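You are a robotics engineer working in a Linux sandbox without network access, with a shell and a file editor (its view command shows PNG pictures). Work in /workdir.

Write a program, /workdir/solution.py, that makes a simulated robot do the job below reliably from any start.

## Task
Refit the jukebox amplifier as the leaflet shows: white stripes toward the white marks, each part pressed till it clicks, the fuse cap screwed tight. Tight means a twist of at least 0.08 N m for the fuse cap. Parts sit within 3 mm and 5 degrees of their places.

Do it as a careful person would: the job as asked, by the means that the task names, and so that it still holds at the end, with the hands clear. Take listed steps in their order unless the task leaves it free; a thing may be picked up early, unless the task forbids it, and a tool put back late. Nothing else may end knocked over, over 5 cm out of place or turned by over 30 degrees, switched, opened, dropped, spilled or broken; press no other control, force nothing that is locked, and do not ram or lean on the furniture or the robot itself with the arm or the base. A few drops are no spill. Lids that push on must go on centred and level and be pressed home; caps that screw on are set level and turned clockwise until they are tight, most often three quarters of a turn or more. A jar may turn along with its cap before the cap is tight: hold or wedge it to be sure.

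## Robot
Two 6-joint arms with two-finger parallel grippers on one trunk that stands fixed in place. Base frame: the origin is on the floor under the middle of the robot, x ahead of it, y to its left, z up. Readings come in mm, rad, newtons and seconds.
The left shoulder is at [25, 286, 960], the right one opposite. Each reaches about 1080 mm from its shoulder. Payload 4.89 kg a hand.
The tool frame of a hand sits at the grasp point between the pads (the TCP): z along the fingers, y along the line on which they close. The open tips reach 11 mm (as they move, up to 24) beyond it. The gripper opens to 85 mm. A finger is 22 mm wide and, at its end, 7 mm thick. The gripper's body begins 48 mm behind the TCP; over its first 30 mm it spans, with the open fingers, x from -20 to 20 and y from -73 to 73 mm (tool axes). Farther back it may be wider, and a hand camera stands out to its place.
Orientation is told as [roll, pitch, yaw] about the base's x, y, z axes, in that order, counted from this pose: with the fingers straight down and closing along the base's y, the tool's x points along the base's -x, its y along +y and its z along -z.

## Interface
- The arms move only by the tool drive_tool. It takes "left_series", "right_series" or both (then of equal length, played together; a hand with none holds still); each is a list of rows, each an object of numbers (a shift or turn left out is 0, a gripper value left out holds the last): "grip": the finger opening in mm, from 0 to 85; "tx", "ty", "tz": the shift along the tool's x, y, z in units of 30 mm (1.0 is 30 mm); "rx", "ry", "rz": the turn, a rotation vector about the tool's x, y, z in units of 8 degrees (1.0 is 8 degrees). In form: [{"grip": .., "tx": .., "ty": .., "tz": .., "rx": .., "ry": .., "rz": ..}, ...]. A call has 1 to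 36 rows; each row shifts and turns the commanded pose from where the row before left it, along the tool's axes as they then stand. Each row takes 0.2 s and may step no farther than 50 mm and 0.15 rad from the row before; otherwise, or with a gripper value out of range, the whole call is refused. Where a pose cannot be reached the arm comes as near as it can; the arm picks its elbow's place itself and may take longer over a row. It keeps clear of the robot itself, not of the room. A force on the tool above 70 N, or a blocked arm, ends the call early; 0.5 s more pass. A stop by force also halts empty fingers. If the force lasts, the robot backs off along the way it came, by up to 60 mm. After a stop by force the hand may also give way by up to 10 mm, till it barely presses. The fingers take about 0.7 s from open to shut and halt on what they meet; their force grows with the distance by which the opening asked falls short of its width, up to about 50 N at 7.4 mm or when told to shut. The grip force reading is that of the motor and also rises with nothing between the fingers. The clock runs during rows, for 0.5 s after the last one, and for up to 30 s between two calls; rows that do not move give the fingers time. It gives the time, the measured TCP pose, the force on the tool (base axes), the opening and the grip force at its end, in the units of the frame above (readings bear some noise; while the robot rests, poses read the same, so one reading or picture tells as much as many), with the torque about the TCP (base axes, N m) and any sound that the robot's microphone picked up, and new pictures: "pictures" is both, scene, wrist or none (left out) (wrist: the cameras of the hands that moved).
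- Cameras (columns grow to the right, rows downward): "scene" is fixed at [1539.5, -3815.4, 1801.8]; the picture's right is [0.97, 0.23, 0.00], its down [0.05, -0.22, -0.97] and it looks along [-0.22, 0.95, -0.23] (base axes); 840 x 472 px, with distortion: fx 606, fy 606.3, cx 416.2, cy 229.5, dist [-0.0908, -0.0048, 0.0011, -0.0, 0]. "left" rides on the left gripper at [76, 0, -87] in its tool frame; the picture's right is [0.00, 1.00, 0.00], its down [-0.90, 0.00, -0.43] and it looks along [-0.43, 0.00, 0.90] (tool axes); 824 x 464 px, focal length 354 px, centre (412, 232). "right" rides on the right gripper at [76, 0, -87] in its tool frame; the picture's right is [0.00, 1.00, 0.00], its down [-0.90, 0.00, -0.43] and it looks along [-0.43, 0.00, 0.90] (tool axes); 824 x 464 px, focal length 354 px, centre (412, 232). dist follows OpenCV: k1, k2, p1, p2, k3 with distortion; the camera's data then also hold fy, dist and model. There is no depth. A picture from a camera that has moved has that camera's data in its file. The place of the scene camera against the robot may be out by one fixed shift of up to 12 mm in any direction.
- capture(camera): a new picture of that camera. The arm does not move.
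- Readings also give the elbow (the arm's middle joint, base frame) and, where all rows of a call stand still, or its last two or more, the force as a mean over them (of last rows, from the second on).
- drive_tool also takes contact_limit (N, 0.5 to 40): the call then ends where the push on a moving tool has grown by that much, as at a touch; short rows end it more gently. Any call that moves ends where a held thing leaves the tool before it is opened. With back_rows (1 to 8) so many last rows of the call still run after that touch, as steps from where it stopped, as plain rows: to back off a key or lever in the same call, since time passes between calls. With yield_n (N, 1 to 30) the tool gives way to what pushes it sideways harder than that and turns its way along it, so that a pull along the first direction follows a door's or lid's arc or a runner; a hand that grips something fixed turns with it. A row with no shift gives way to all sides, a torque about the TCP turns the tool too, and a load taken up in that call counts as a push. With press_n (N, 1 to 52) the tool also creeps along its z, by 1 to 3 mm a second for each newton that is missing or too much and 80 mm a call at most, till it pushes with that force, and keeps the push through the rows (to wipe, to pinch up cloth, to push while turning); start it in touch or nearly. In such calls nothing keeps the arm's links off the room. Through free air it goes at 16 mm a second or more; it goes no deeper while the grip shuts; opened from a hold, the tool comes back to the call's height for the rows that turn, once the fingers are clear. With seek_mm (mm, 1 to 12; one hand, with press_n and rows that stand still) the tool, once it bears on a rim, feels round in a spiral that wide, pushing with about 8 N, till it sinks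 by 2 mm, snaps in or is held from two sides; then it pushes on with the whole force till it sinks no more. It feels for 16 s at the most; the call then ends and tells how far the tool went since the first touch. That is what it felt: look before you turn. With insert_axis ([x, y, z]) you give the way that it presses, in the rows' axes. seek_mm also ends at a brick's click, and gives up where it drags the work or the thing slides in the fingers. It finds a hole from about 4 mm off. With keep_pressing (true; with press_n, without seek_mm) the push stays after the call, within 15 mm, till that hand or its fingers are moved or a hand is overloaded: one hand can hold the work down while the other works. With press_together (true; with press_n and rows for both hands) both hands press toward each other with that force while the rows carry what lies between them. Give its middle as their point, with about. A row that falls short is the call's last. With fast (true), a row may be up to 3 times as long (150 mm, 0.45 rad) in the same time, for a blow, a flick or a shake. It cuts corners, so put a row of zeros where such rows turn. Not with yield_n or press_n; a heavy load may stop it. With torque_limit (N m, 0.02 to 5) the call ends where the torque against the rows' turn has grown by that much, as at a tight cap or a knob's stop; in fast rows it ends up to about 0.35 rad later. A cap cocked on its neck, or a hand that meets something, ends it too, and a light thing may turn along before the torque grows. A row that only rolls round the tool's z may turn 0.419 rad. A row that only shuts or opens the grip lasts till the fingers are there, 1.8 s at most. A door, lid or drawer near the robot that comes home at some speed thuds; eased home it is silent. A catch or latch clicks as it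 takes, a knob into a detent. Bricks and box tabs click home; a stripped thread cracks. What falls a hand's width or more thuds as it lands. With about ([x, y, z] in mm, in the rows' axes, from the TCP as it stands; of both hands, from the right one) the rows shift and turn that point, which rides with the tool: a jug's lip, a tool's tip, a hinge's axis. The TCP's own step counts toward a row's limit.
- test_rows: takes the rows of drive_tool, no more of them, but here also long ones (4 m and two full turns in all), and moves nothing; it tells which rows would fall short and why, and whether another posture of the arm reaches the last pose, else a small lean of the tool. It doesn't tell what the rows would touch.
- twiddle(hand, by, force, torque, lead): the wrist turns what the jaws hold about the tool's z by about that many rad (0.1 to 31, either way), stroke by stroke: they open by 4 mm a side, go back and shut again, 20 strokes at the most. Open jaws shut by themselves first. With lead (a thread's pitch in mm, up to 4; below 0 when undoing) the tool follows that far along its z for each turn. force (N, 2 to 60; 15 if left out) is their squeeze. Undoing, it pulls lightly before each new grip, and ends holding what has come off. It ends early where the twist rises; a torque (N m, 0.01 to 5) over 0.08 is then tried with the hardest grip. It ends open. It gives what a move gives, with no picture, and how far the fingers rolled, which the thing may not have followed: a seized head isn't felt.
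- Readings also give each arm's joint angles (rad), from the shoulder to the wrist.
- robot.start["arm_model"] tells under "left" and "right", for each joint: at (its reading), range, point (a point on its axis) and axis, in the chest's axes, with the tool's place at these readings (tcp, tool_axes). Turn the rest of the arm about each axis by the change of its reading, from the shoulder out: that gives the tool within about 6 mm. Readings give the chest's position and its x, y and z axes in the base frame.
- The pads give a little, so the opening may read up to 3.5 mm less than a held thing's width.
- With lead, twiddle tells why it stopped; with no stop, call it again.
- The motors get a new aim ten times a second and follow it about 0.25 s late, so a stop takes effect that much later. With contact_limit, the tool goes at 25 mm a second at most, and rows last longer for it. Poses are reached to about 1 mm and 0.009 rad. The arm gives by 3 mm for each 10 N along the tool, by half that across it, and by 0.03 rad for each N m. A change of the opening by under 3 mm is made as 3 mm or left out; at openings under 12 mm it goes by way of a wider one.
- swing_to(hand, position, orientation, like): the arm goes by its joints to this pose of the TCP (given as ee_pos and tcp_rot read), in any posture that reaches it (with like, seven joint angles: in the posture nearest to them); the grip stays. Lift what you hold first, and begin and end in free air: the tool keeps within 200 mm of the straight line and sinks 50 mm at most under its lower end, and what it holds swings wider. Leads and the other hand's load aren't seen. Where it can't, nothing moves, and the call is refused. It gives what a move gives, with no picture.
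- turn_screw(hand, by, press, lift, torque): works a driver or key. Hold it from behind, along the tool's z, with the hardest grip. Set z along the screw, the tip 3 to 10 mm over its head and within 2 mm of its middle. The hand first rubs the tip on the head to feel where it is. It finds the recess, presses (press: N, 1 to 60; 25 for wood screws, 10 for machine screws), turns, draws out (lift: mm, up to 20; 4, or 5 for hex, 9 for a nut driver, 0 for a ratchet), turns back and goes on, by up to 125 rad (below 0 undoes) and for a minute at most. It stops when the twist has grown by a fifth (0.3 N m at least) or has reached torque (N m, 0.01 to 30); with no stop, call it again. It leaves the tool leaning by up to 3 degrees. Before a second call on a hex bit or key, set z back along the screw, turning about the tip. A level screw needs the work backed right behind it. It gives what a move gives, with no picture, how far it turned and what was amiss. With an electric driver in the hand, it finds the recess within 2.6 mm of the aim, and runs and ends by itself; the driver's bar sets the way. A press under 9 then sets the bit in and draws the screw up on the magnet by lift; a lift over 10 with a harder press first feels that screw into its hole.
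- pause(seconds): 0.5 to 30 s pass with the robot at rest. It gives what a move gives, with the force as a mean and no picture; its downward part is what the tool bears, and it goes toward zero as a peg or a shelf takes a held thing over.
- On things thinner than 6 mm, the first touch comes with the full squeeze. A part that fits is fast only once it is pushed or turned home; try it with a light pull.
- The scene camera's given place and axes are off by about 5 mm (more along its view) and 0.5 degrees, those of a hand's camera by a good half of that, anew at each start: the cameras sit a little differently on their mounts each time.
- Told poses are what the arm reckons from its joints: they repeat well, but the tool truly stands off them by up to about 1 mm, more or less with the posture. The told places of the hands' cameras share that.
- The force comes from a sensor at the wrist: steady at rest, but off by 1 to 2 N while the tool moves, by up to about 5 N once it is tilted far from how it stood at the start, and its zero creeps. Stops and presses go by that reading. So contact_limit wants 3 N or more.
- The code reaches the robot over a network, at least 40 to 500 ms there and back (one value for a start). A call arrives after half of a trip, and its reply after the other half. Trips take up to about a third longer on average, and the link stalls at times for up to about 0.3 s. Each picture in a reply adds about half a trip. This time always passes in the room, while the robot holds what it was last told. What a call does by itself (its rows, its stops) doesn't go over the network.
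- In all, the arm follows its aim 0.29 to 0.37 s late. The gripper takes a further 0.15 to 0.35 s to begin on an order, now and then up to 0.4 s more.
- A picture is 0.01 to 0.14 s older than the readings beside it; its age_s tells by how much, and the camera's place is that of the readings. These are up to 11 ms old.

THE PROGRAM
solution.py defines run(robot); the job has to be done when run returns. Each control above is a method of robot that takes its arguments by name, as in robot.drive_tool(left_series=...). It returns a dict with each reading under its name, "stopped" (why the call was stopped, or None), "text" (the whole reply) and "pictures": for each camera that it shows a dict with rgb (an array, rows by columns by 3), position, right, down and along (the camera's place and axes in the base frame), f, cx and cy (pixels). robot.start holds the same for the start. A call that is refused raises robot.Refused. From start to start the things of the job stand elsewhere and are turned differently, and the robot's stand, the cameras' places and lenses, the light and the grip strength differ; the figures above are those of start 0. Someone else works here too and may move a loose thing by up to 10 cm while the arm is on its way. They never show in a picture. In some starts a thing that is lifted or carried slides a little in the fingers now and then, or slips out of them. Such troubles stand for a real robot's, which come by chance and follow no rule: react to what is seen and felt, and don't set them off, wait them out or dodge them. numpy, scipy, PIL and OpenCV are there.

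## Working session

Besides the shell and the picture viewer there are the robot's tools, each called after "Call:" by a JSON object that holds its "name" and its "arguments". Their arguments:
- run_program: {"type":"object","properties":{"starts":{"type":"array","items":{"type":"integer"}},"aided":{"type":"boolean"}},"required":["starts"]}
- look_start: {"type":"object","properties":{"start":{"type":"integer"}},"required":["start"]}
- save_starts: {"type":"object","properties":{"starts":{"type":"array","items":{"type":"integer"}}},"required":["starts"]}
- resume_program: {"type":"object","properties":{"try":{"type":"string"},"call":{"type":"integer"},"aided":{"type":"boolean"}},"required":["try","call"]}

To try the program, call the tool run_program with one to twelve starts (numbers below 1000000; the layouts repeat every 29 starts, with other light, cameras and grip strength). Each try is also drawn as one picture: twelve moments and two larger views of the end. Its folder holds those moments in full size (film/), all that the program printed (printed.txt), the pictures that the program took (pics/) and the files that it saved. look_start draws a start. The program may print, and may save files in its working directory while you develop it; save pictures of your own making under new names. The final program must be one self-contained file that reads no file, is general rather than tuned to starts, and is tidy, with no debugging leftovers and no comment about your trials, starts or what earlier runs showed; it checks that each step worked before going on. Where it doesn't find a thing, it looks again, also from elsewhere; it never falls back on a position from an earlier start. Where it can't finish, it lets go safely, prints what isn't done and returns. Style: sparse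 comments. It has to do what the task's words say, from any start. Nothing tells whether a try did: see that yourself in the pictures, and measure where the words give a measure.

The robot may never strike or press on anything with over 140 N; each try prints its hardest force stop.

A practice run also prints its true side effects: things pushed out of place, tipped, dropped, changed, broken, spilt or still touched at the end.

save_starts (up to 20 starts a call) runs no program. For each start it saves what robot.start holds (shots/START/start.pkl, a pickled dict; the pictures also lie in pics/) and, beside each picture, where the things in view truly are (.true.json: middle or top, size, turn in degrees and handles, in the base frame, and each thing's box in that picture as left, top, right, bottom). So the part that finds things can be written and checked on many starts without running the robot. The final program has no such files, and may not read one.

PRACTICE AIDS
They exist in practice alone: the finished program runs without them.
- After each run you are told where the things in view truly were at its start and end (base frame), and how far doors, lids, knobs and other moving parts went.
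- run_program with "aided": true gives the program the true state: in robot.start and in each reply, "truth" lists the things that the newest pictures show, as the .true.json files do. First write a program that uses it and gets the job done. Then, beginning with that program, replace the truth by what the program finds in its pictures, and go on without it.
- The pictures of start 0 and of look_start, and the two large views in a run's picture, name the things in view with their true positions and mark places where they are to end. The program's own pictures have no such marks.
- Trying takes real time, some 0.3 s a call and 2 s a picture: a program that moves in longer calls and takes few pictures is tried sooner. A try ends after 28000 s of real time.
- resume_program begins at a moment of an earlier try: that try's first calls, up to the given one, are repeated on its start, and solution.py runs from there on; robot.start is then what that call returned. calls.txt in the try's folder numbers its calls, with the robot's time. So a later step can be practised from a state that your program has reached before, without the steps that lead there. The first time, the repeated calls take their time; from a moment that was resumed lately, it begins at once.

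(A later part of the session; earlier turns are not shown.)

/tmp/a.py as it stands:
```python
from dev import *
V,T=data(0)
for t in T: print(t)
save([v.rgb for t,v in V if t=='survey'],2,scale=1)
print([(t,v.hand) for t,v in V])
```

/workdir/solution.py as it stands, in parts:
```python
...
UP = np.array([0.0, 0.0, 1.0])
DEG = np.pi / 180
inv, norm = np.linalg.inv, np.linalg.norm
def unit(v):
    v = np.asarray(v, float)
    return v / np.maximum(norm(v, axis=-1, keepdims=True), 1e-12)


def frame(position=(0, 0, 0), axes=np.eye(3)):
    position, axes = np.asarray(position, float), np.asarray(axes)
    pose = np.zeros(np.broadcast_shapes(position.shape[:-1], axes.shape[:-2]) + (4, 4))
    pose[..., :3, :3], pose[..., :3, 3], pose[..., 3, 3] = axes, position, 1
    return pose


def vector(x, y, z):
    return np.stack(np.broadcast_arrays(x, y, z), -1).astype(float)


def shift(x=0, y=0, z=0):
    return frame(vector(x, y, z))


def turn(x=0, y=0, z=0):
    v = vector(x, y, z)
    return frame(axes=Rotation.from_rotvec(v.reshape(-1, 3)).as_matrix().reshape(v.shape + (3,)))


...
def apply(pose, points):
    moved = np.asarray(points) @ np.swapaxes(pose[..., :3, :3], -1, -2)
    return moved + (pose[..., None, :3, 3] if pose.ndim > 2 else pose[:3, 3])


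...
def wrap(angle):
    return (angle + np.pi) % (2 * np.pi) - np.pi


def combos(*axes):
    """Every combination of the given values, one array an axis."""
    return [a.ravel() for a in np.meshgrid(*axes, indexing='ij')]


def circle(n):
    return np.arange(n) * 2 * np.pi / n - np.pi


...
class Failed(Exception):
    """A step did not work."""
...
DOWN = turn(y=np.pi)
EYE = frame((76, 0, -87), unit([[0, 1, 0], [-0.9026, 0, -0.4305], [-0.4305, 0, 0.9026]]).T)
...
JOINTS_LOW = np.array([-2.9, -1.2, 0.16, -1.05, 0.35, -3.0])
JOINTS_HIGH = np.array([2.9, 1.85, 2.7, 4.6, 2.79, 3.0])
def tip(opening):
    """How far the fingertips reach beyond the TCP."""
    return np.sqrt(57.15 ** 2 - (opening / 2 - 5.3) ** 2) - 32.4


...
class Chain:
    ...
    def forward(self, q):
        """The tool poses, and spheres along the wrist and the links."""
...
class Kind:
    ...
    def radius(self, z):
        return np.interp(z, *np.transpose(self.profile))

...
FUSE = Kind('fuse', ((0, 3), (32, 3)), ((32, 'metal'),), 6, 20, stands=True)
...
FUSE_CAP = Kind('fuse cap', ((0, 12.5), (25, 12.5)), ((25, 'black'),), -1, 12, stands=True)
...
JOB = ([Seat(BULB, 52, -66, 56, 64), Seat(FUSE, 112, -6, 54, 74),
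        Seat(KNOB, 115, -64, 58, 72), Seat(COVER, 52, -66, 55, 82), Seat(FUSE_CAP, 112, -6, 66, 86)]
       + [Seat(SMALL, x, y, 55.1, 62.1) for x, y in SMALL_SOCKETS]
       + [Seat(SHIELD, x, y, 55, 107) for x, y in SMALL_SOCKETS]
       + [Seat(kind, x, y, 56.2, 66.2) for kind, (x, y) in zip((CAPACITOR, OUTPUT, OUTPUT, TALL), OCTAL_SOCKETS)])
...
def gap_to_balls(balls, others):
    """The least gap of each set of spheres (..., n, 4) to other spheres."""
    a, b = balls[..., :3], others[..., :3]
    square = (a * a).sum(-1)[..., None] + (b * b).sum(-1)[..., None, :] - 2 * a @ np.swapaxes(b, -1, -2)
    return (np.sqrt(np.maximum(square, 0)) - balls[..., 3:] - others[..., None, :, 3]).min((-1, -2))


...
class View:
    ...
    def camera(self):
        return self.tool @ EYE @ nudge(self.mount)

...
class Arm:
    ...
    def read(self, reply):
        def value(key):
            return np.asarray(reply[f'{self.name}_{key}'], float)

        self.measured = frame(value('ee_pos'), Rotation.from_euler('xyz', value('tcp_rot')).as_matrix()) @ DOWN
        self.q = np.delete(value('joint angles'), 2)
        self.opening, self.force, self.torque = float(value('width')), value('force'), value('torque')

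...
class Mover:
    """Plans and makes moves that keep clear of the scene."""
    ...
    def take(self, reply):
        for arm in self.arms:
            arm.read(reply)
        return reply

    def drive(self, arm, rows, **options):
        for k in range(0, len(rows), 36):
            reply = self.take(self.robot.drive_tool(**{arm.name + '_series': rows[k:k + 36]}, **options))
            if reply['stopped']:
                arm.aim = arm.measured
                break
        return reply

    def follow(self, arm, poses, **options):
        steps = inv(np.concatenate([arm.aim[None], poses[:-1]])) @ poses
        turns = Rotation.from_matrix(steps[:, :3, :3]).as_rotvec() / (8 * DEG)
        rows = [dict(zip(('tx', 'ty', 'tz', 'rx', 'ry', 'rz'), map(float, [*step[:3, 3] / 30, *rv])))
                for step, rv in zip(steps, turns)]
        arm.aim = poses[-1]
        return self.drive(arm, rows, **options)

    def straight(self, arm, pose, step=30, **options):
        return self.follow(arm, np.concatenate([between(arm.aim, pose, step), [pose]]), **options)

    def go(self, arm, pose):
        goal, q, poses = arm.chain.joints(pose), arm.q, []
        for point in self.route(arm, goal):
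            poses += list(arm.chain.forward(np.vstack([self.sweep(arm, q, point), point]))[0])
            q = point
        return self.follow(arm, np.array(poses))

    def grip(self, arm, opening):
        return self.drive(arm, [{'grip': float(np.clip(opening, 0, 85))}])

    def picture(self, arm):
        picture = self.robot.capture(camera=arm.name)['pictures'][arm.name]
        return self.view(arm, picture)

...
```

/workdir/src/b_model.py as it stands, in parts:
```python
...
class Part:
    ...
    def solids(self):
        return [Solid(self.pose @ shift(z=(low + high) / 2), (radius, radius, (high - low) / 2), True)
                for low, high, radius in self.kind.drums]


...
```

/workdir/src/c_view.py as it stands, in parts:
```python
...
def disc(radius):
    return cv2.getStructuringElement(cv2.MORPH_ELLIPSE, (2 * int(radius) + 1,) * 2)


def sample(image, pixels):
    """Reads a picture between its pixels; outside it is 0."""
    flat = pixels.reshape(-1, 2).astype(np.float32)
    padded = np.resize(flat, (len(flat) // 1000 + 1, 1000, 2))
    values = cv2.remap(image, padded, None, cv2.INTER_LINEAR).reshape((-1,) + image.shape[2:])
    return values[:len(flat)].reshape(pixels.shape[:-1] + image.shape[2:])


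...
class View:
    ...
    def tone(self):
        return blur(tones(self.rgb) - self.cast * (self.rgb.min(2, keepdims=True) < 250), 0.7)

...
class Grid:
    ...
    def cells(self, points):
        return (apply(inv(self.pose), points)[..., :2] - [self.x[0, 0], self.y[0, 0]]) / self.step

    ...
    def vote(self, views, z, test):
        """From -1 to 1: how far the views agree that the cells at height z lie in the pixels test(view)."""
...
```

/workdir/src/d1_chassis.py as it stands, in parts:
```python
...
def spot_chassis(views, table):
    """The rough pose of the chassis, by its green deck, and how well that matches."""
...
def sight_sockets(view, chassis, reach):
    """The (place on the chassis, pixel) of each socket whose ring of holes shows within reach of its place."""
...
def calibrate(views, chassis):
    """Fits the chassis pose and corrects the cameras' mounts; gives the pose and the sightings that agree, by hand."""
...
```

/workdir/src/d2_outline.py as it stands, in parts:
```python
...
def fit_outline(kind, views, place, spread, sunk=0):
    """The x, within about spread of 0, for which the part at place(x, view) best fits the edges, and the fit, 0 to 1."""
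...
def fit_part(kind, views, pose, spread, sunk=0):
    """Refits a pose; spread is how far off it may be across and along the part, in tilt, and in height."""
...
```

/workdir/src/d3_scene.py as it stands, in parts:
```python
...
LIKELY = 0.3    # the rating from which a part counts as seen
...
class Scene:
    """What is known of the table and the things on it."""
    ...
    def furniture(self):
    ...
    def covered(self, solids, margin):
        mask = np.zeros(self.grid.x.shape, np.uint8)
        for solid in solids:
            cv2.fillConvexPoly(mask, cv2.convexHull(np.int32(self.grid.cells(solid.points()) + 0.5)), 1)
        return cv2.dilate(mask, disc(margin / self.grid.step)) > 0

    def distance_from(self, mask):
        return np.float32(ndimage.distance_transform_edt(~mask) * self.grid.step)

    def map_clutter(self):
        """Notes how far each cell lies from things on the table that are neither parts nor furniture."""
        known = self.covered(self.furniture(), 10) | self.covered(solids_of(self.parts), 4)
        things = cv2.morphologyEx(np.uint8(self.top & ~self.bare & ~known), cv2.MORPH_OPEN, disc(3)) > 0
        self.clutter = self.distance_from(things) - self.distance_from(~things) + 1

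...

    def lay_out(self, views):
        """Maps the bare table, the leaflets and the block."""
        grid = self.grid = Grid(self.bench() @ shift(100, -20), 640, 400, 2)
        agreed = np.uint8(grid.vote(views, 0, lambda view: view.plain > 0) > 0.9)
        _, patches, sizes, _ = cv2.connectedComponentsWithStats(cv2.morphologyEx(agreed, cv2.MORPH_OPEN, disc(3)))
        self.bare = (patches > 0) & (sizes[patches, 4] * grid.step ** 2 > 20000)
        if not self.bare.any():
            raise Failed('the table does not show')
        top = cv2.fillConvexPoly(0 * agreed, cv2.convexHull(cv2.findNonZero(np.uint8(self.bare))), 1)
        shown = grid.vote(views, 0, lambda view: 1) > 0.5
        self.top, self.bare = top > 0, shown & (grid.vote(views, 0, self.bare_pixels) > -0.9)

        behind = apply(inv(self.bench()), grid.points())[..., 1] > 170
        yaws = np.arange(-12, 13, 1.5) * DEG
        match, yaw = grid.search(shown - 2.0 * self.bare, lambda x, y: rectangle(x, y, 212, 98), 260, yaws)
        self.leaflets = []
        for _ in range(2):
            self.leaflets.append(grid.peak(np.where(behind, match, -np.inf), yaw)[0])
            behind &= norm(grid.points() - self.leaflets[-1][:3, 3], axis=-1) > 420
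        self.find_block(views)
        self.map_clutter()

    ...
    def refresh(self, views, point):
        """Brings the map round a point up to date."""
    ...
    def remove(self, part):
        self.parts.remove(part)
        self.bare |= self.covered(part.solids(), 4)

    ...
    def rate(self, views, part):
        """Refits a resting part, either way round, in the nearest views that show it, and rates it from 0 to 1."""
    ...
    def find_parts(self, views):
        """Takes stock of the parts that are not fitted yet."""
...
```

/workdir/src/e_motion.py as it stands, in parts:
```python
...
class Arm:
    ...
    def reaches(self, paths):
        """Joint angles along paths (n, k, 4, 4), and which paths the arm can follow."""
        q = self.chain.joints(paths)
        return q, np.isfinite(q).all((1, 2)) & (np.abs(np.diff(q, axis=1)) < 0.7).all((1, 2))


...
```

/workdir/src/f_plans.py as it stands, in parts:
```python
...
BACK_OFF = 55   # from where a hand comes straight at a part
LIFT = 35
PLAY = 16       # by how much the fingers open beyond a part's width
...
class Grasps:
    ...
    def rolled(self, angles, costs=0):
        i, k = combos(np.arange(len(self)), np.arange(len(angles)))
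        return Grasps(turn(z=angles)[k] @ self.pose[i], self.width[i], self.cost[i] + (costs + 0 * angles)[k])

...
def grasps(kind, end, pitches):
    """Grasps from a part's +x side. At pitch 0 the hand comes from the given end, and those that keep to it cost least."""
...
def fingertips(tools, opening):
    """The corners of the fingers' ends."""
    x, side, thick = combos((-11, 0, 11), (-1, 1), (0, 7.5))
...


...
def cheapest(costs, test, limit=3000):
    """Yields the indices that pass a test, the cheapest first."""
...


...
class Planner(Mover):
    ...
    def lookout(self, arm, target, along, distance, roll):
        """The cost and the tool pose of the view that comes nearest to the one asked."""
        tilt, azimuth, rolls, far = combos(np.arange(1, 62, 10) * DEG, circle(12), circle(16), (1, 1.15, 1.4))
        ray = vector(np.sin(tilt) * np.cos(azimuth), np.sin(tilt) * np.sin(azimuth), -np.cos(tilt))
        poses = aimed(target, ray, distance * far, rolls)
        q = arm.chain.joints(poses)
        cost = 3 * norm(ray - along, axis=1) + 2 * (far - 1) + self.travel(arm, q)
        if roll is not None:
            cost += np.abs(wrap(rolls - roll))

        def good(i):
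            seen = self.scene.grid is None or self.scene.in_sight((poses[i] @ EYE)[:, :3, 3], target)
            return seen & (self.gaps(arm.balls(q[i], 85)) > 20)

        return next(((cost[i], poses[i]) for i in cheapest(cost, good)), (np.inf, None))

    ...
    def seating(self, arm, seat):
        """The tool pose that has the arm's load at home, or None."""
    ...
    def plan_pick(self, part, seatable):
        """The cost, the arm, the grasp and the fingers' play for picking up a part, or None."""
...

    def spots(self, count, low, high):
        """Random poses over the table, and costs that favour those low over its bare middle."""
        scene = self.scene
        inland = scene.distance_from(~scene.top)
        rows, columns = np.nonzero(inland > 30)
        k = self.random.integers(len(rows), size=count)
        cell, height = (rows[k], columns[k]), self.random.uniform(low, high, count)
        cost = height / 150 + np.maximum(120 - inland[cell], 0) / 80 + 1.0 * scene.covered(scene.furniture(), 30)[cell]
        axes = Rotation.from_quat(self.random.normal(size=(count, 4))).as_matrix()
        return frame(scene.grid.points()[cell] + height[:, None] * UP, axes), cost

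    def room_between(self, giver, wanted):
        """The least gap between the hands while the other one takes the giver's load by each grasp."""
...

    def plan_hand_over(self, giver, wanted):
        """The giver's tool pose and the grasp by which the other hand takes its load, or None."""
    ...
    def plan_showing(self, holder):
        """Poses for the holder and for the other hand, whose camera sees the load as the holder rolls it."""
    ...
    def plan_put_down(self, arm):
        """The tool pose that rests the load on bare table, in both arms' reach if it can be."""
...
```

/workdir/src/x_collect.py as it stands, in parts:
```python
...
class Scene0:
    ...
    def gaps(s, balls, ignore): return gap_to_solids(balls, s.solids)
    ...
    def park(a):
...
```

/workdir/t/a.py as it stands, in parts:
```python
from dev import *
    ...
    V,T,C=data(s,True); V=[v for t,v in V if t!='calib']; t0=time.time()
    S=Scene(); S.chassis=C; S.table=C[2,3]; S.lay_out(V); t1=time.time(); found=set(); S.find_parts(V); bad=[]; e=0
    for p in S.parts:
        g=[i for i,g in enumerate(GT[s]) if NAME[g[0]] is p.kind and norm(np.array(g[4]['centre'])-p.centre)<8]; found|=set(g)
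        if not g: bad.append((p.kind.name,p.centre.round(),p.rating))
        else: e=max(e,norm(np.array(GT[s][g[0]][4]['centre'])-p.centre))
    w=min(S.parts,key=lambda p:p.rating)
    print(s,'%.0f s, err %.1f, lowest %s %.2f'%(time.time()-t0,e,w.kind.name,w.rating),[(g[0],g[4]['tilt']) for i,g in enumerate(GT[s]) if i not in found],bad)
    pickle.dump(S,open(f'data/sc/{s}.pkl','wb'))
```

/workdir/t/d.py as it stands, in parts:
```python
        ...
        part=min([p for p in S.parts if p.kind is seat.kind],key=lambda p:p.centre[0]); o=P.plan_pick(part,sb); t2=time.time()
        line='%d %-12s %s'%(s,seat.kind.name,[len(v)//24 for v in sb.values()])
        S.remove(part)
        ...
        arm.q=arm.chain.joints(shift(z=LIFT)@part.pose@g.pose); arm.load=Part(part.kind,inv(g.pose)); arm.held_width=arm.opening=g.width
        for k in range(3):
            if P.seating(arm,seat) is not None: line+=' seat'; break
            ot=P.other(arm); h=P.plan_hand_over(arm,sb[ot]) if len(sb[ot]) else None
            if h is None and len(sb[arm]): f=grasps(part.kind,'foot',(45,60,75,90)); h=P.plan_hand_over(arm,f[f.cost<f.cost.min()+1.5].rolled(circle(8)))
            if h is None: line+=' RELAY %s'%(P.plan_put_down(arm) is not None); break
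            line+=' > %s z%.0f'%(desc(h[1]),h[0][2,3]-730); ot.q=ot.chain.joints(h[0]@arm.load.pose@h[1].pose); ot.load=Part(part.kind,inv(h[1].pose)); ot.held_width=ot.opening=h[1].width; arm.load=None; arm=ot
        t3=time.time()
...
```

```bash
cd /workdir && python - <<'EOF'
p='src/f_plans.py'; s=open(p).read()
s=s.replace("    def spots(self",'''    def plan_drag(self, part):
        """The arm, the pose of its shut fingertips on a lying part, and a pull that gives the part more room."""
        scene, kind, balls = self.scene, part.kind, part.balls()
        along = unit(part.pose[:3, 2] * [1, 1, 0])
        place = frame(part.centre + kind.radius(kind.length / 2) * UP, np.column_stack([along, np.cross(UP, along), UP]))
        pulls = vector(*combos((-50, -30, 0, 30, 50), (-16, 0, 16)), 0) @ place[:3, :3].T
        free = (scene.bare | scene.covered(part.solids(), 8)) & ~scene.covered(scene.furniture(), 0)
        way = balls[:, :3] + pulls[:, None, None] * np.array([0, 0.5, 1])[:, None, None]
        room = sample(scene.distance_from(~free), scene.grid.cells(way)) - balls[:, 3]
        far = np.min([norm((part.centre + pulls - arm.chain.base)[:, :2], axis=1) for arm in self.arms], axis=0)
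        cost = np.maximum(far - 880, 0) / 8 - np.minimum(room[:, 2], 25).mean(1) + 100 * (norm(pulls, axis=1) < 1)
        cost += 3 * np.maximum(np.minimum(room[0, 0].min(), 0) - room.min((1, 2)), 0)

        lean, pitch, yaw, aside = combos(np.arange(-40, 41, 10) * DEG, np.arange(-45, 46, 15) * DEG, circle(4), (0, -3, 3))
        tools = turn(x=lean) @ turn(y=pitch) @ turn(z=yaw) @ DOWN
        tips = fingertips(tools, np.zeros(1))
        low = tips[..., 2:] < tips[..., 2:].min(1, keepdims=True) + 0.5
        flat = (lean == 0) & (pitch == 0)
        tools = place @ shift(y=aside * flat) @ frame(-(tips * low).sum(1) / low.sum(1)) @ tools
        for pull in pulls[np.argsort(cost)[:4]]:
            for arm in self.arms:
                q, good = arm.reaches(frame([LIFT * UP, 0 * UP, pull, pull + LIFT * UP]) @ tools[:, None])
                tilt = np.where(good, np.abs(lean) + np.abs(pitch) + np.abs(aside) / 10, np.inf)
                for i in cheapest(tilt, lambda i: (self.gaps(arm.balls(q[i], 0), [part]) > 1).all(1)):
                    return arm, tools[i], pull
        raise Failed('the part cannot be reached')

    def spots(self''')
open(p,'w').write(s)
p='t/d.py'; s=open(p).read()
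s=s.replace("""        line='%d %-12s""","""        for k in range(3):
            if o is None or o[0]>10:
                try: a,tl,pull=P.plan_drag(part)
                except Failed: print('nodrag'); break
                part.pose=frame(pull)@part.pose; o=P.plan_pick(part,sb); print(s,seat.kind.name,'drag',a.name,pull,np.arccos(-tl[2,2])/DEG,o and o[0])
        line='%d %-12s""")
open(p,'w').write(s)
EOF
cat > src/g_job.py <<'EOF'
# ---------------------------------------------------------------- the job

ATTEMPTS = 6
HARDEST_PUSH = 56


class Fitter(Planner):
    """Finds the parts, carries them from hand to hand and fits them."""

    # Looking

    def look(self, wishes, arms=None):
        """Takes a view for each (target, direction, distance, roll), with the arm that suits it best."""
        plans = []
        for wish in wishes:
            options = [(*self.lookout(arm, *wish), arm) for arm in arms or self.arms]
            plans.append(min(options, key=lambda option: option[0]))
        views = []
        for arm in self.arms:
            for pose in [pose for _, pose, chosen in plans if chosen is arm and pose is not None]:
                if arm.opening < 80:
                    self.grip(arm, 85)
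                self.park(self.other(arm))
                self.go(arm, pose)
                views.append(self.picture(arm))
        return views

    def bearing(self):
        return np.arctan2(*self.scene.bench()[1::-1, 1])

    def overview(self, tilt=0):
        bench = self.scene.bench()
        places = [(-260, -170), (-260, 70), (-30, 70), (-30, -170), (200, -170), (200, 70), (430, 70), (430, -170)]
        along = unit(tilt * bench[:3, 1] - UP)
        return self.look([(apply(bench, [*place, 0]), along, 400, self.bearing()) for place in places])

    def find_chassis(self, views):
        """Finds the chassis, and on it the true places of both hand cameras."""
        scene = self.scene
        scene.grid = None
        scene.chassis, match = spot_chassis(views, scene.table)
        if match < 0.3:
            views += self.look([(vector(700, y, scene.table), -UP, 450, 0) for y in (-500, -170, 170, 500)])
            scene.chassis, match = spot_chassis(views, scene.table)
        views += self.overview()
        scene.lay_out(views, calibrate(views, spot_chassis(views, scene.table)[0])[0])
        close, ahead = [], self.bearing()
        for arm in self.arms:
            wishes = [(apply(scene.bench(), [-30, -20, 60]), vector(np.cos(ahead + side), np.sin(ahead + side), 0) * lean - UP,
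                       distance, ahead + roll)
                      for distance, lean, side, roll in ((270, 0, 0, 0), (200, 0.35, 0, np.pi / 2), (190, 0.45, np.pi / 2, np.pi),
                                                         (200, 0.35, 0, -np.pi / 2), (170, 0.45, -np.pi / 2, 0))]
            close += self.look(wishes, [arm])
        chassis, sightings = calibrate(views + close, scene.chassis)
        if min(sightings.values()) < 4:
            raise Failed('a camera does not see the sockets')
        scene.lay_out(views, chassis)
        scene.find_parts(views)

    def take_stock(self, tilt):
        views = self.overview(tilt)
        self.scene.lay_out(views, self.scene.chassis)
        self.scene.find_parts(views)

    def locate(self, part):
        """Looks closely at a resting part from both ends, and at its neighbours."""
        scene, centre = self.scene, part.centre
        along = unit(part.pose[:3, 0 if part.upright else 2] * [1, 1, 0])
        arm = min(self.arms, key=lambda arm: norm(centre - arm.chain.base))
        views = self.look([(centre, 0.55 * side * along - UP, 175, None) for side in (-1, 1)], [arm])
        scene.refresh(views, centre)
        if scene.rate(views, part) < LIKELY:
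            scene.parts.remove(part)
            scene.mistaken.append(part)
            raise Failed('it is not where it was seen')
        for other in scene.parts:
            if other is not part and gap_to_balls(other.balls(), part.balls()) < 40:
                before = other.pose
                if scene.rate(views, other) < LIKELY:
                    other.pose = before
        scene.map_clutter()
        return views

    def roll_to(self, arm, eye, azimuth):
        """Rolls a hand till the eye sees it from an azimuth about the tool's z."""
        rolls = np.linspace(JOINTS_LOW[5], JOINTS_HIGH[5], 240) - arm.q[5]
        q = arm.q + np.outer(rolls, np.eye(6)[5])
        x, y, _ = apply(inv(arm.chain.forward(q)[0]), [eye])[:, 0].T
        best = rolls[np.abs(wrap(np.arctan2(y, x) - azimuth)).argmin()]
        sense = np.sign((inv(arm.chain.forward(q[0])[0]) @ arm.chain.forward(q[1])[0])[1, 0])
        steps = np.linspace(0, sense * best, int(abs(best) / 0.3) + 2)[1:]
        self.follow(arm, arm.aim @ turn(z=np.r_[steps, steps[-1]]))

    def inspect(self, holder):
        """Shows the load to the other hand's camera, to learn how it sits in the fingers."""
        viewer, load = self.other(holder), holder.load
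        stand, lookout = self.plan_showing(holder)
        self.go(holder, stand)
        self.grip(viewer, 85)
        self.go(viewer, lookout)
        eye, views = (viewer.measured @ EYE)[:3, 3], []
        for azimuth in (90, 180, -90, 0) if load.kind.keyed else (90, -90):
            self.roll_to(holder, eye, azimuth * DEG)
            views.append(self.picture(viewer))
        if fit_held(holder, views + [self.picture(holder)]) < LIKELY:
            raise Failed('the hand does not hold what it should')
        if load.kind.keyed:
            load.pose = load.pose @ turn(z=find_stripe(holder, views))
            self.roll_to(holder, eye, np.arctan2(*load.pose[1::-1, 0]))
            load.pose = load.pose @ turn(z=centre_stripe(holder, self.picture(viewer)))
            load.stripe_seen = True
        self.park(viewer)

    # Picking up and passing on

    def hold(self, arm, part, width):
        """Shuts the fingers on a part and checks that they have it."""
        self.grip(arm, 0)
        if not -5 < arm.opening - width < 3.5:
            self.grip(arm, width + PLAY)
            raise Failed('the fingers missed it')
        pose = inv(arm.measured) @ part.pose
        arm.load, arm.held_width = Part(part.kind, centred(pose, part.kind, width), 0, part.stripe_seen), width

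    def release(self, arm, play):
        arm.load = None
        self.grip(arm, arm.held_width + play)

    def approach(self, arm, pose, slack=2.5):
        """Goes straight to a pose and stops at a touch."""
        if not self.straight(arm, pose, 8, contact_limit=6) and norm(arm.measured[:3, 3] - pose[:3, 3]) > slack:
            self.straight(arm, pose @ shift(z=-BACK_OFF))
            raise Failed('something is in the way')

    def drag(self, part):
        arm, pose, pull = self.plan_drag(part)
        self.grip(arm, 0)
        self.go(arm, shift(z=LIFT) @ pose)
        if not self.straight(arm, shift(z=-3) @ pose, 3, contact_limit=3):
            self.straight(arm, shift(z=-1) @ arm.aim)
        self.straight(arm, frame(pull) @ arm.aim, 3)
        self.straight(arm, shift(z=LIFT) @ arm.aim, 4)
        part.pose = frame(pull) @ part.pose

    def pick(self, seat, seatable):
        """Picks up a part for a seat, and gives the arm that holds it."""
        scene = self.scene
        parts = [part for part in scene.parts if part.kind is seat.kind]
        if not parts:
            scene.mistaken = []
            raise Failed('none is in sight')
        part = max(parts, key=lambda part: min(self.gaps(part.balls(), [part], floor=40), 15))
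        views = self.locate(part)
        plan = self.plan_pick(part, seatable)
        if not plan or plan[0] > 10:
            self.drag(part)
            raise Failed('it had to be drawn clear first')
        _, arm, grasp, play = plan
        tool = part.pose @ grasp.pose
        self.grip(arm, grasp.width + play)
        self.go(arm, tool @ shift(z=-BACK_OFF))
        if has_moved(part, self.picture(arm)):
            raise Failed('it has been moved')
        self.approach(arm, tool)
        self.hold(arm, part, grasp.width)
        scene.remove(part)
        self.straight(arm, shift(z=LIFT) @ arm.aim, 10)
        return arm

    def hand_over(self, giver, wanted):
        """Passes the load to the other hand by one of the wanted grasps; tells whether there was a way to."""
        taker = self.other(giver)
        for _ in range(3):
            plan = len(wanted) and self.plan_hand_over(giver, wanted)
            if not plan:
                return False
            meeting, grasp = plan
            self.go(giver, meeting)
            self.grip(taker, grasp.width + PLAY)
            self.go(taker, giver.measured @ giver.load.pose @ grasp.pose @ shift(z=-BACK_OFF))
            fit_held(giver, [self.picture(giver), self.picture(taker)])
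            part = Part(giver.load.kind, giver.measured @ giver.load.pose, 0, giver.load.stripe_seen)
            if self.room_between(giver, grasp[None])[0] > 1 and taker.reaches((part.pose @ grasp.pose)[None, None])[1][0]:
                self.straight(taker, part.pose @ grasp.pose @ shift(z=-BACK_OFF / 2))
                self.approach(taker, part.pose @ grasp.pose, 1.5)
                self.hold(taker, part, grasp.width)
                self.release(giver, 10)
                self.straight(giver, giver.aim @ shift(z=-BACK_OFF))
                return True
        return False

    def put_down(self, arm):
        pose, load = self.plan_put_down(arm), arm.load
        if pose is None:
            raise Failed('there is no room to put it down')
        self.go(arm, shift(z=LIFT) @ pose)
        self.straight(arm, shift(z=-2) @ pose, 5, contact_limit=3)
        self.release(arm, 12)
        self.scene.parts.append(Part(load.kind, arm.measured @ load.pose))
        self.scene.bare &= ~self.scene.covered(self.scene.parts[-1].solids(), 2)
        self.straight(arm, arm.aim @ shift(z=-BACK_OFF), 10)

    def fetch(self, seat):
        """Gets a part into a hand that can fit it; gives that arm and its pose with the part at home."""
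        kind = seat.kind
        seatable = {arm: self.seatable(arm, seat) for arm in self.arms}
        arm = next((arm for arm in self.arms if arm.load), None) or self.pick(seat, seatable)
        for _ in range(8):
            other = self.other(arm)
            if self.seating(arm, seat) is not None:
                self.inspect(arm)
                if (pose := self.seating(arm, seat)) is not None:
                    return arm, pose
            wanted = self.seatable(other, seat, False) if arm.load.stripe_seen else seatable[other]
            by_foot = grasps(kind, 'foot', (45, 60, 75, 90))
            by_foot = by_foot[(by_foot.cost < by_foot.cost.min() + 1.5) & (not kind.flat)].rolled(circle(8))
            endwise = abs(arm.load.pose[2, 2]) > 0.9
            if self.hand_over(arm, wanted) or (endwise or len(seatable[arm])) and self.hand_over(arm, by_foot):
                arm = other
            else:
                self.put_down(arm)
                arm = self.pick(seat, seatable)
        raise Failed('no hand gets a fitting hold of it')

    # Fitting

    def push(self, arm, deepest, zero):
        """Pushes down, harder step by step, till something clicks or the tool is too deep; then eases off."""
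        clicks = self.clicks
        while self.clicks == clicks and arm.force[2] - zero < HARDEST_PUSH - 3 and arm.measured[2, 3] > deepest:
            step = np.clip(0.3 * (HARDEST_PUSH - arm.force[2] + zero), 1, 5)
            if not self.straight(arm, shift(z=-step) @ arm.aim, 2):
                break
        for _ in range(3):
            if arm.force[2] - zero > 9:
                self.straight(arm, shift(z=0.27 * (arm.force[2] - zero - 4)) @ arm.aim, 4)

    def lower(self, arm, seat, home):
        """Lets the load down into its seat, feeling for the hole if need be; gives the resting force reading."""
        top = seat.mouth - seat.z + 15
        hover = next(pose for pose in shift(z=np.array([max(top, 85), top + 15, top])) @ home
                     if arm.reaches(pose[None, None])[1][0])
        self.go(arm, hover)
        home[:2, 3] += socket_offset(self.picture(arm), self.scene.chassis)
        self.straight(arm, shift(z=top - 5) @ home)
        self.drive(arm, [{}])
        zero, rest = arm.force[2], 5 * (seat.kind is FUSE_CAP)
        self.straight(arm, shift(z=rest - 1) @ home, 3, contact_limit=3.5)
        if arm.measured[2, 3] - home[2, 3] > rest + 3.5:
            self.drive(arm, [{}] * 5, press_n=12, seek_mm=4, insert_axis=list(-home[2, :3]))
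            arm.aim = arm.measured
        return zero

    def withdraw(self, arm, seat):
        self.straight(arm, shift(z=seat.kind.length - seat.kind.split + 25) @ arm.aim, 10)

    def insert(self, arm, seat, home):
        kind, clicks = seat.kind, self.clicks
        zero = self.lower(arm, seat, home)
        if kind not in (FUSE, FUSE_CAP) and self.clicks == clicks and arm.measured[2, 3] - home[2, 3] < 13:
            self.push(arm, home[2, 3] - 4, zero)
        height = arm.measured[2, 3] - home[2, 3]
        if self.clicks == clicks and height > (8 if kind is FUSE_CAP else 3.5 if kind is FUSE else -2):
            self.straight(arm, shift(z=seat.mouth - seat.z + 15) @ home, 5)
            raise Failed('it does not go in')
        self.release(arm, 8)
        if kind is FUSE_CAP:
            self.screw(arm, seat)
        self.withdraw(arm, seat)
        if kind not in (FUSE, FUSE_CAP) and self.clicks == clicks:
            self.press_on_top(arm, seat)

    def press_on_top(self, arm, seat):
        """Presses a part home with the shut fingertips."""
        clicks, top = self.clicks, apply(self.scene.chassis @ seat.pose(), [0, 0, seat.kind.length])
        self.grip(arm, 0)
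        pose = frame(top, arm.aim[:3, :3]) @ shift(z=-tip(0))
        self.straight(arm, shift(z=18) @ pose)
        zero = arm.force[2]
        self.straight(arm, shift(z=-3) @ pose, 3, contact_limit=4)
        self.push(arm, pose[2, 3] - 6, zero)
        self.straight(arm, shift(z=30) @ pose)
        if self.clicks == clicks:
            raise Failed('it does not click home')

    def screw(self, arm, seat):
        axis = (self.scene.chassis @ seat.pose())[:3, 3]
        self.straight(arm, frame([*axis[:2], arm.aim[2, 3]], arm.aim[:3, :3]))
        for _ in range(5):
            reply = self.take(self.robot.twiddle(hand=arm.name, by=12, force=20, torque=0.2, lead=1.5))
            arm.aim = arm.measured
            if 'twist' in str(reply['stopped']):
                return
        raise Failed('it does not get tight')

    def fit(self, seat):
        for attempt in range(ATTEMPTS):
            try:
                if attempt and not any(arm.load for arm in self.arms):
                    self.take_stock(0.3 * (attempt % 3 - 1))
                arm, home = self.fetch(seat)
                self.insert(arm, seat, home)
                self.scene.fitted.append(seat)
                return
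            except Failed as trouble:
                print(f'{seat.kind.name}: {trouble}')
        raise Failed(f'the {seat.kind.name} could not be fitted')


def run(robot):
    fitter = Fitter(robot, Scene())
    fitter.find_chassis([fitter.view(arm, robot.start['pictures'][arm.name]) for arm in fitter.arms])
    for seat in JOB:
        fitter.fit(seat)
    for arm in fitter.arms:
        fitter.park(arm)
EOF
cat > src/d4_held.py <<'EOF'
# ---------------------------------------------------------------- a part in the hand

def centred(pose, kind, width):
    """A part's pose in the tool frame, as the shutting fingers leave it."""
    middle = shift(z=kind.length / 2)
    axis = pose[:3, 2]
    settled = unit(axis * ([0, 1, 0] if abs(axis[1]) > 0.8 else [1, 0, 1]))
    return frame((pose @ middle)[:3, 3] * [1, 0, 1], (turn(*np.cross(axis, settled)) @ pose)[:3, :3]) @ inv(middle)


def fit_held(arm, views):
    """Refits the pose of an arm's load, and tells how well it fits."""
    load = arm.load
    pivot = frame(load.centre)

    def in_hand(x):
        return shift(*x[:3]) @ pivot @ turn(*x[3:6]) @ inv(pivot) @ load.pose

    def place(x, view):
        return shift(*x[6:] * (view.hand != arm.name)) @ view.tools[arm.name] @ in_hand(x)

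    x, score = fit_outline(load.kind, views, place, [2.5, 0.3, 3, 0.01, 0.07, 0.01, 1, 1, 1])
    load.pose = in_hand(x)
    return score


def stripe_band(arm, view, angles):
    """The brightness round the base of an arm's load, and how squarely the view faces each angle."""
    pose = view.tools[arm.name] @ arm.load.pose
    out = vector(np.cos(angles), np.sin(angles), 0)
    points = 16.5 * out[:, None] + np.arange(13, 26)[:, None] * UP
    eye = apply(inv(pose), view.camera[:3, 3])
    light = np.percentile(view.read(view.tone[..., 0], apply(pose, points)), 25, axis=1)
    return light, (out * unit((eye - 16.5 * out) * [1, 1, 0])).sum(1)


def find_stripe(arm, views):
    angles = circle(180)
    light, facing = map(np.array, zip(*[stripe_band(arm, view, angles) for view in views]))
    ridge = light - np.maximum(np.roll(light, 7, 1), np.roll(light, -7, 1))
    weight = np.clip(facing - 0.3, 0, 1)
    return angles[ndimage.uniform_filter1d((ridge * weight).sum(0) / (weight.sum(0) + 0.05), 5, mode='wrap').argmax()]


def centre_stripe(arm, view):
    angles = np.linspace(-0.35, 0.35, 141)
    light = stripe_band(arm, view, angles)[0]
    bright = np.clip(light - (light.max() + np.percentile(light, 20)) / 2, 0, 0.2)
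    return (angles * bright).sum() / bright.sum()


def has_moved(part, view):
    before = part.pose
    after, score = fit_part(part.kind, [view], before, (2.5, 0.02, 0.3), part.sunk)
    return False


def socket_offset(view, chassis):
    """How far the sockets, as a view shows them, stand from where they are thought to be."""
    offsets = []
    for place, pixel in sight_sockets(view, chassis, 4):
        point, ray = apply(chassis, place), view.camera[:3, :3] @ [*(pixel - view.centre) / view.focal, 1]
        offsets.append((view.camera[:3, 3] + ray * (point[2] - view.camera[2, 3]) / ray[2] - point)[:2])
    return np.median(offsets, axis=0) if offsets else 0


EOF
python - <<'EOF'
p='/workdir/src/d3_scene.py'; s=open(p).read()
s=s.replace('''    def lay_out(self, views):
        """Maps the bare table, the leaflets and the block."""
''','''    def lay_out(self, views, chassis):
        """Maps the bare table, the leaflets and the block round the chassis."""
        self.chassis, self.table = chassis, chassis[2, 3]
''')
s=s.replace('''        top = cv2.fillConvexPoly(0 * agreed, cv2.convexHull(cv2.findNonZero(np.uint8(self.bare))), 1)
        shown = grid.vote(views, 0, lambda view: 1) > 0.5
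        self.top, self.bare = top > 0, shown & (grid.vote(views, 0, self.bare_pixels) > -0.9)
''','''        shown = grid.vote(views, 0, lambda view: 1) > 0.5
        votes = grid.vote(views, 0, self.bare_pixels)
        self.bare = shown & (votes > -0.9)
        sure = cv2.morphologyEx(np.uint8(votes > 0.9), cv2.MORPH_OPEN, disc(3))
        self.top = cv2.fillConvexPoly(0 * sure, cv2.convexHull(cv2.findNonZero(sure)), 1) > 0
''')
open(p,'w').write(s)
p='/workdir/src/f_plans.py'; s=open(p).read()
s=s.replace("norm(ray - along, axis=1)","norm(ray - unit(along), axis=1)")
open(p,'w').write(s)
p='/workdir/t/a.py'; s=open(p).read()
s=s.replace("S.lay_out(V)","S.lay_out(V,C)").replace(",p.rating)",")").replace("    w=min(S.parts,key=lambda p:p.rating)\n","").replace(", lowest %s %.2f'%(time.time()-t0,e,w.kind.name,w.rating)","'%(time.time()-t0,e)")
open(p,'w').write(s)
EOF
cat > src/x_dev.py <<'EOF'


# ---- dev only
import pickle, time, traceback
np.set_printoptions(suppress=True, precision=1, linewidth=200)
class Spy:
    def __init__(s, robot): s.r, s.start, s.Refused, s.n, s.truth, s.last = robot, robot.start, robot.Refused, 0, robot.start.get('truth'), {}
    def __getattr__(s, name):
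        def call(**k):
            r = getattr(s.r, name)(**k); s.n += 1
            if name == 'capture': s.truth = r.get('truth')
            else: s.last = r
            opts = {a: b for a, b in k.items() if 'series' not in a and a != 'insert_axis'}
            if name != 'capture' and (r['stopped'] or r.get('heard') or name != 'drive_tool' or 'press_n' in k):
                h = 'left' if 'left_series' in k or k.get('hand') == 'left' else 'right'
                print('   #%d' % s.n, h[0], opts, 'z', r[h + '_ee_pos'][2], 'F', r[h + '_force'], 'w', r[h + '_width'], r.get('heard') or '', r.get('the %s tool went since the first touch' % h, ''), str(r['stopped'])[:110])
            return r
        return call
LOG, STACK = [], []
def true_of(f, part, pose):
    c = apply(pose, [0, 0, part.kind.length / 2]); T = [t for t in f.robot.truth or [] if part.kind.name in t['name']]
    if not T: return 'no truth'
    t = min(T, key=lambda t: norm(t['centre'] - c))
    return 'err %s tilt %.0f/%s yaw %.0f/%s' % (c - t['centre'], np.arccos(pose[2, 2]) / DEG, t['tilt'], np.arctan2(pose[1, 0], pose[0, 0]) / DEG, t['yaw'])
def spy_on(name):
    old = getattr(Fitter, name)
    def new(self, *a, **k):
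        STACK.append(name); t0, n0 = time.process_time(), self.robot.n
        try: r = old(self, *a, **k)
        finally: STACK.pop()
        note = ''
        if name == 'locate': note = true_of(self, a[0], a[0].pose)
        if name == 'plan_pick' and r: note = 'c %.1f %s p%.0f s%.0f w%.0f play %d' % (r[0], r[1].name, np.arccos(-r[2].pose[2, 2]) / DEG, apply(r[2].pose, [0, 0, tip(r[2].width)])[2], r[2].width, r[3])
        if name in ('hold', 'inspect'): note = '%s w %.1f foot %s axis %s' % (a[0].name, a[0].opening, a[0].load.pose[:3, 3], a[0].load.pose[:3, 2] / DEG)
        if name in ('push', 'lower'): note = 'z %.1f F %s' % (a[0].measured[2, 3] - (a[2][2, 3] if name == 'lower' else a[1] + 4), a[0].force)
        if name == 'fit': note = '===== ' + a[0].kind.name
        if name in ('find_chassis', 'take_stock'): note = 'table %.1f, %d parts %s' % (self.scene.table, len(self.scene.parts), [(p.kind.name, true_start(self, p)) for p in self.scene.parts if true_start(self, p) > 4])
        print(' ' * len(STACK) + name, '#%d-%d' % (n0 + 1, self.robot.n), '%.0fs' % (time.process_time() - t0), note)
        return r
    setattr(Fitter, name, new)
def true_start(f, p):
    return round(min([norm(t['centre'] - p.centre) for l in LOG[-20:] for t in l['truth'] or [] if p.kind.name in t['name']] or [0]))
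for _n in 'find_chassis take_stock locate plan_pick drag hold hand_over inspect put_down lower push press_on_top screw fit'.split(): spy_on(_n)
_view = Mover.view
def view(self, arm, picture):
    v = _view(self, arm, picture); d = {k: x for k, x in v.__dict__.items() if k != 'rgb'}
    LOG.append(dict(n=self.robot.n, view=d, tag=tuple(STACK), truth=self.robot.truth, seat=len(self.scene.fitted), chassis=self.scene.chassis,
                    loads={a.name: (a.load.kind.name, a.load.pose.copy(), a.held_width) for a in self.arms if a.load}, parts=[(p.kind.name, p.pose.copy(), p.sunk) for p in self.scene.parts]))
    return v
Mover.view = view
_fit_held = fit_held
def fit_held(arm, views):
    before = arm.load.centre; r = _fit_held(arm, views)
    print('    fit_held %.2f moved %s' % (r, arm.load.centre - before), true_of(FITTER[0], arm.load, arm.measured @ arm.load.pose)); return r
_socket_offset = socket_offset
def socket_offset(view, chassis):
    r = _socket_offset(view, chassis); a = [a for a in FITTER[0].arms if a.load][0]
    print('    sockets', np.array(r), true_of(FITTER[0], a.load, a.measured @ a.load.pose)); return r
FITTER = []; _init = Fitter.__init__
def init(self, *a): _init(self, *a); FITTER.append(self)
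Fitter.__init__ = init
_run = run
def run(robot):
    try: _run(Spy(robot))
    except Exception: traceback.print_exc(file=__import__('sys').stdout)
    pickle.dump(LOG, open('log.pkl', 'wb'))
    print('cpu %.0f' % time.process_time(), 'clock', FITTER[0].robot.last.get('clock'))
EOF
mv src/x_collect.py lib/x_collect.py
cat > build.sh <<'EOF'
cd /workdir; if [ "$1" = dev ]; then cat src/[a-x]*_*.py > solution.py; else cat src/[a-w]*_*.py > solution.py; fi; python -m py_compile solution.py && wc -l solution.py
EOF
bash build.sh dev; (./py t/d.py 23 24 | grep -v seat & ./py t/d.py 14 19 | grep drag; wait)
```

```text
1852 solution.py
23 pilot bulb drag left [-8.9  13.29  0.  ] 9.999999999999975 5.751767766321805
24 small valve drag right [-5.5  52.21  0.  ] 29.99999999999999 7.44138064518778
14 small valve drag right [ 8.71 13.42  0.  ] 45.00000000000001 8.688144551234933
19 small valve drag right [ 15.3  -50.22   0.  ] 0.0 0.5556076306705713
```

Call:
{"name": "run_program", "arguments": {"starts": [0], "aided": true}}

```text
start 0: the program ran to its end; ended at 995 s after 373 calls; force stops 1, the hardest at 166 N; side effects: none; picture: runs/022_start0/film.png
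truly, at the start (base frame, mm): amplifier chassis middle [752.0, 80.0, 787.0], turned -45.0 degrees; cartridge fuse middle [793.0, -194.0, 750.0], turned -45.0 degrees; small valve middle [834.0, -319.0, 740.0], turned 178.0 degrees; valve shield middle [416.0, 179.0, 744.0], turned -18.0 degrees; small valve middle [763.0, -262.0, 740.0], turned 83.0 degrees; valve shield middle [611.0, 220.0, 744.0], turned 115.0 degrees; small valve middle [930.0, -291.0, 740.0], turned -65.0 degrees; valve shield middle [578.0, -3.0, 744.0], turned -72.0 degrees; capacitor middle [896.0, -371.0, 747.0], turned 72.0 degrees; tall valve middle [682.0, -141.0, 750.0], turned 121.0 degrees; output valve middle [1004.0, -118.0, 746.0], turned -57.0 degrees; output valve middle [651.0, -48.0, 746.0], turned -17.0 degrees; fuse cap middle [453.0, 27.0, 742.0], turned 22.0 degrees; pilot bulb middle [739.0, -211.0, 735.0], turned -77.0 degrees; lamp cover middle [555.0, 79.0, 741.0], turned -46.0 degrees; volume knob middle [590.0, -101.0, 740.0], turned -2.0 degrees
truly, at the end (base frame, mm): amplifier chassis middle [752.0, 80.0, 787.0], turned -45.0 degrees; small valve middle [834.0, -319.0, 740.0], turned 178.0 degrees; valve shield middle [416.0, 179.0, 744.0], turned -18.0 degrees; small valve middle [930.0, -291.0, 740.0], turned -65.0 degrees; valve shield middle [578.0, -3.0, 744.0], turned -72.0 degrees; capacitor middle [896.0, -371.0, 747.0], turned 72.0 degrees; tall valve middle [682.0, -141.0, 750.0], turned 121.0 degrees; output valve middle [1004.0, -118.0, 746.0], turned -57.0 degrees; output valve middle [651.0, -48.0, 746.0], turned -17.0 degrees; lamp cover middle [742.0, -4.0, 804.0], turned 132.0 degrees; volume knob middle [788.0, -47.0, 798.0], turned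 140.0 degrees
z 840.3 F [-0.3, 0.0, 1.0] w 20.4  [-1.9, 1.1, -0.2] stopped in row 5 (left hand): it sank and bears again, or is held from two sides; the commanded pose is now th
 lower #252-257 0s z 4.1 F [-0.3  0.   1. ]
 push #258-264 0s z -4.8 F [-3.3  1.6  9.3]
   #269 l {'contact_limit': 4} z 865.6 F [-0.3, 0.1, 1.4] w 0.0   stopped in row 7 (left hand): the force on the tool changed by as much as was asked; the commanded pose now li
   #273 l {} z 867.7 F [-0.9, 0.6, 7.3] w 0.0   stopped in row 4 (left hand): the force on the tool passed its limit at 166 N (the readings are from after the
  push #270-273 0s z 8.0 F [-0.9  0.6  7.3]
small valve: it does not click home
small valve: the right arm was held up
small valve: the left arm was held up
 take_stock #290-302 17s table 730.2, 10 parts []
 locate #303-307 0s err [ 0.1  1.9 -0.3] tilt 90/90 yaw 59/-33.0
 plan_pick #308-307 0s c 0.5 left p105 s14 w21 play 16
 hold #312-312 0s left w 20.8 foot [-13.8  -0.   15.7] axis [55.3  0.  15. ]
    fit_held 0.55 moved [-0.3  0.1  0.4] err [-0.7  2.  -1.9] tilt 55/127 yaw 59/-107.0
  hold #321-321 0s right w 20.4 foot [ 1.   0.  55.8] axis [  0.1  -0.  -57.3]
 hand_over #314-323 0s 
    fit_held 0.47 moved [-0.3 -0.  -1.4] err [-0.1  1.1 -0.6] tilt 63/116 yaw -145/52.0
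 inspect #324-332 1s right w 20.4 foot [-0.  -0.1 54.3] axis [  1.6   0.3 -57.3]
    sockets [0.1 0. ] err [ 0.4  0.  -0.8] tilt 0/179 yaw -105/84.0
   #337 r {'contact_limit': 3.5} z 844.2 F [-0.4, -1.3, 1.3] w 20.4   stopped in row 7 (right hand): the force on the tool changed by as much as was asked; the commanded pose now l
   #338 r {'press_n': 12, 'seek_mm': 4} z 842.0 F [2.8, 3.4, 6.7] w 20.4  [2.7, -1.4, -2.3] None
 lower #333-338 0s z 2.4 F [2.8 3.4 6.7]
 push #339-346 0s z -5.3 F [4.9 2.2 8.9]
  push #352-351 0s z -5.2 F [-0.1 -0.2  0. ]
small valve: it does not click home
small valve: the right arm was held up
 take_stock #354-368 18s table 730.2, 10 parts [('small valve', 267)]
small valve: it is not where it was seen
Traceback (most recent call last):
  File "solution.py", line 1849, in run
    try: _run(Spy(robot))
         ~~~~^^^^^^^^^^^^
  File "solution.py", line 1783, in run
    fitter.fit(seat)
    ~~~~~~~~~~^^^^^^
  File "solution.py", line 1814, in new
    try: r = old(self, *a, **k)
             ~~~^^^^^^^^^^^^^^^
  File "solution.py", line 1776, in fit
    raise Failed(f'the {seat.kind.name} could not be fitted')
<run_path>.Failed: the small valve could not be fitted
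cpu 78 clock 994.0
```

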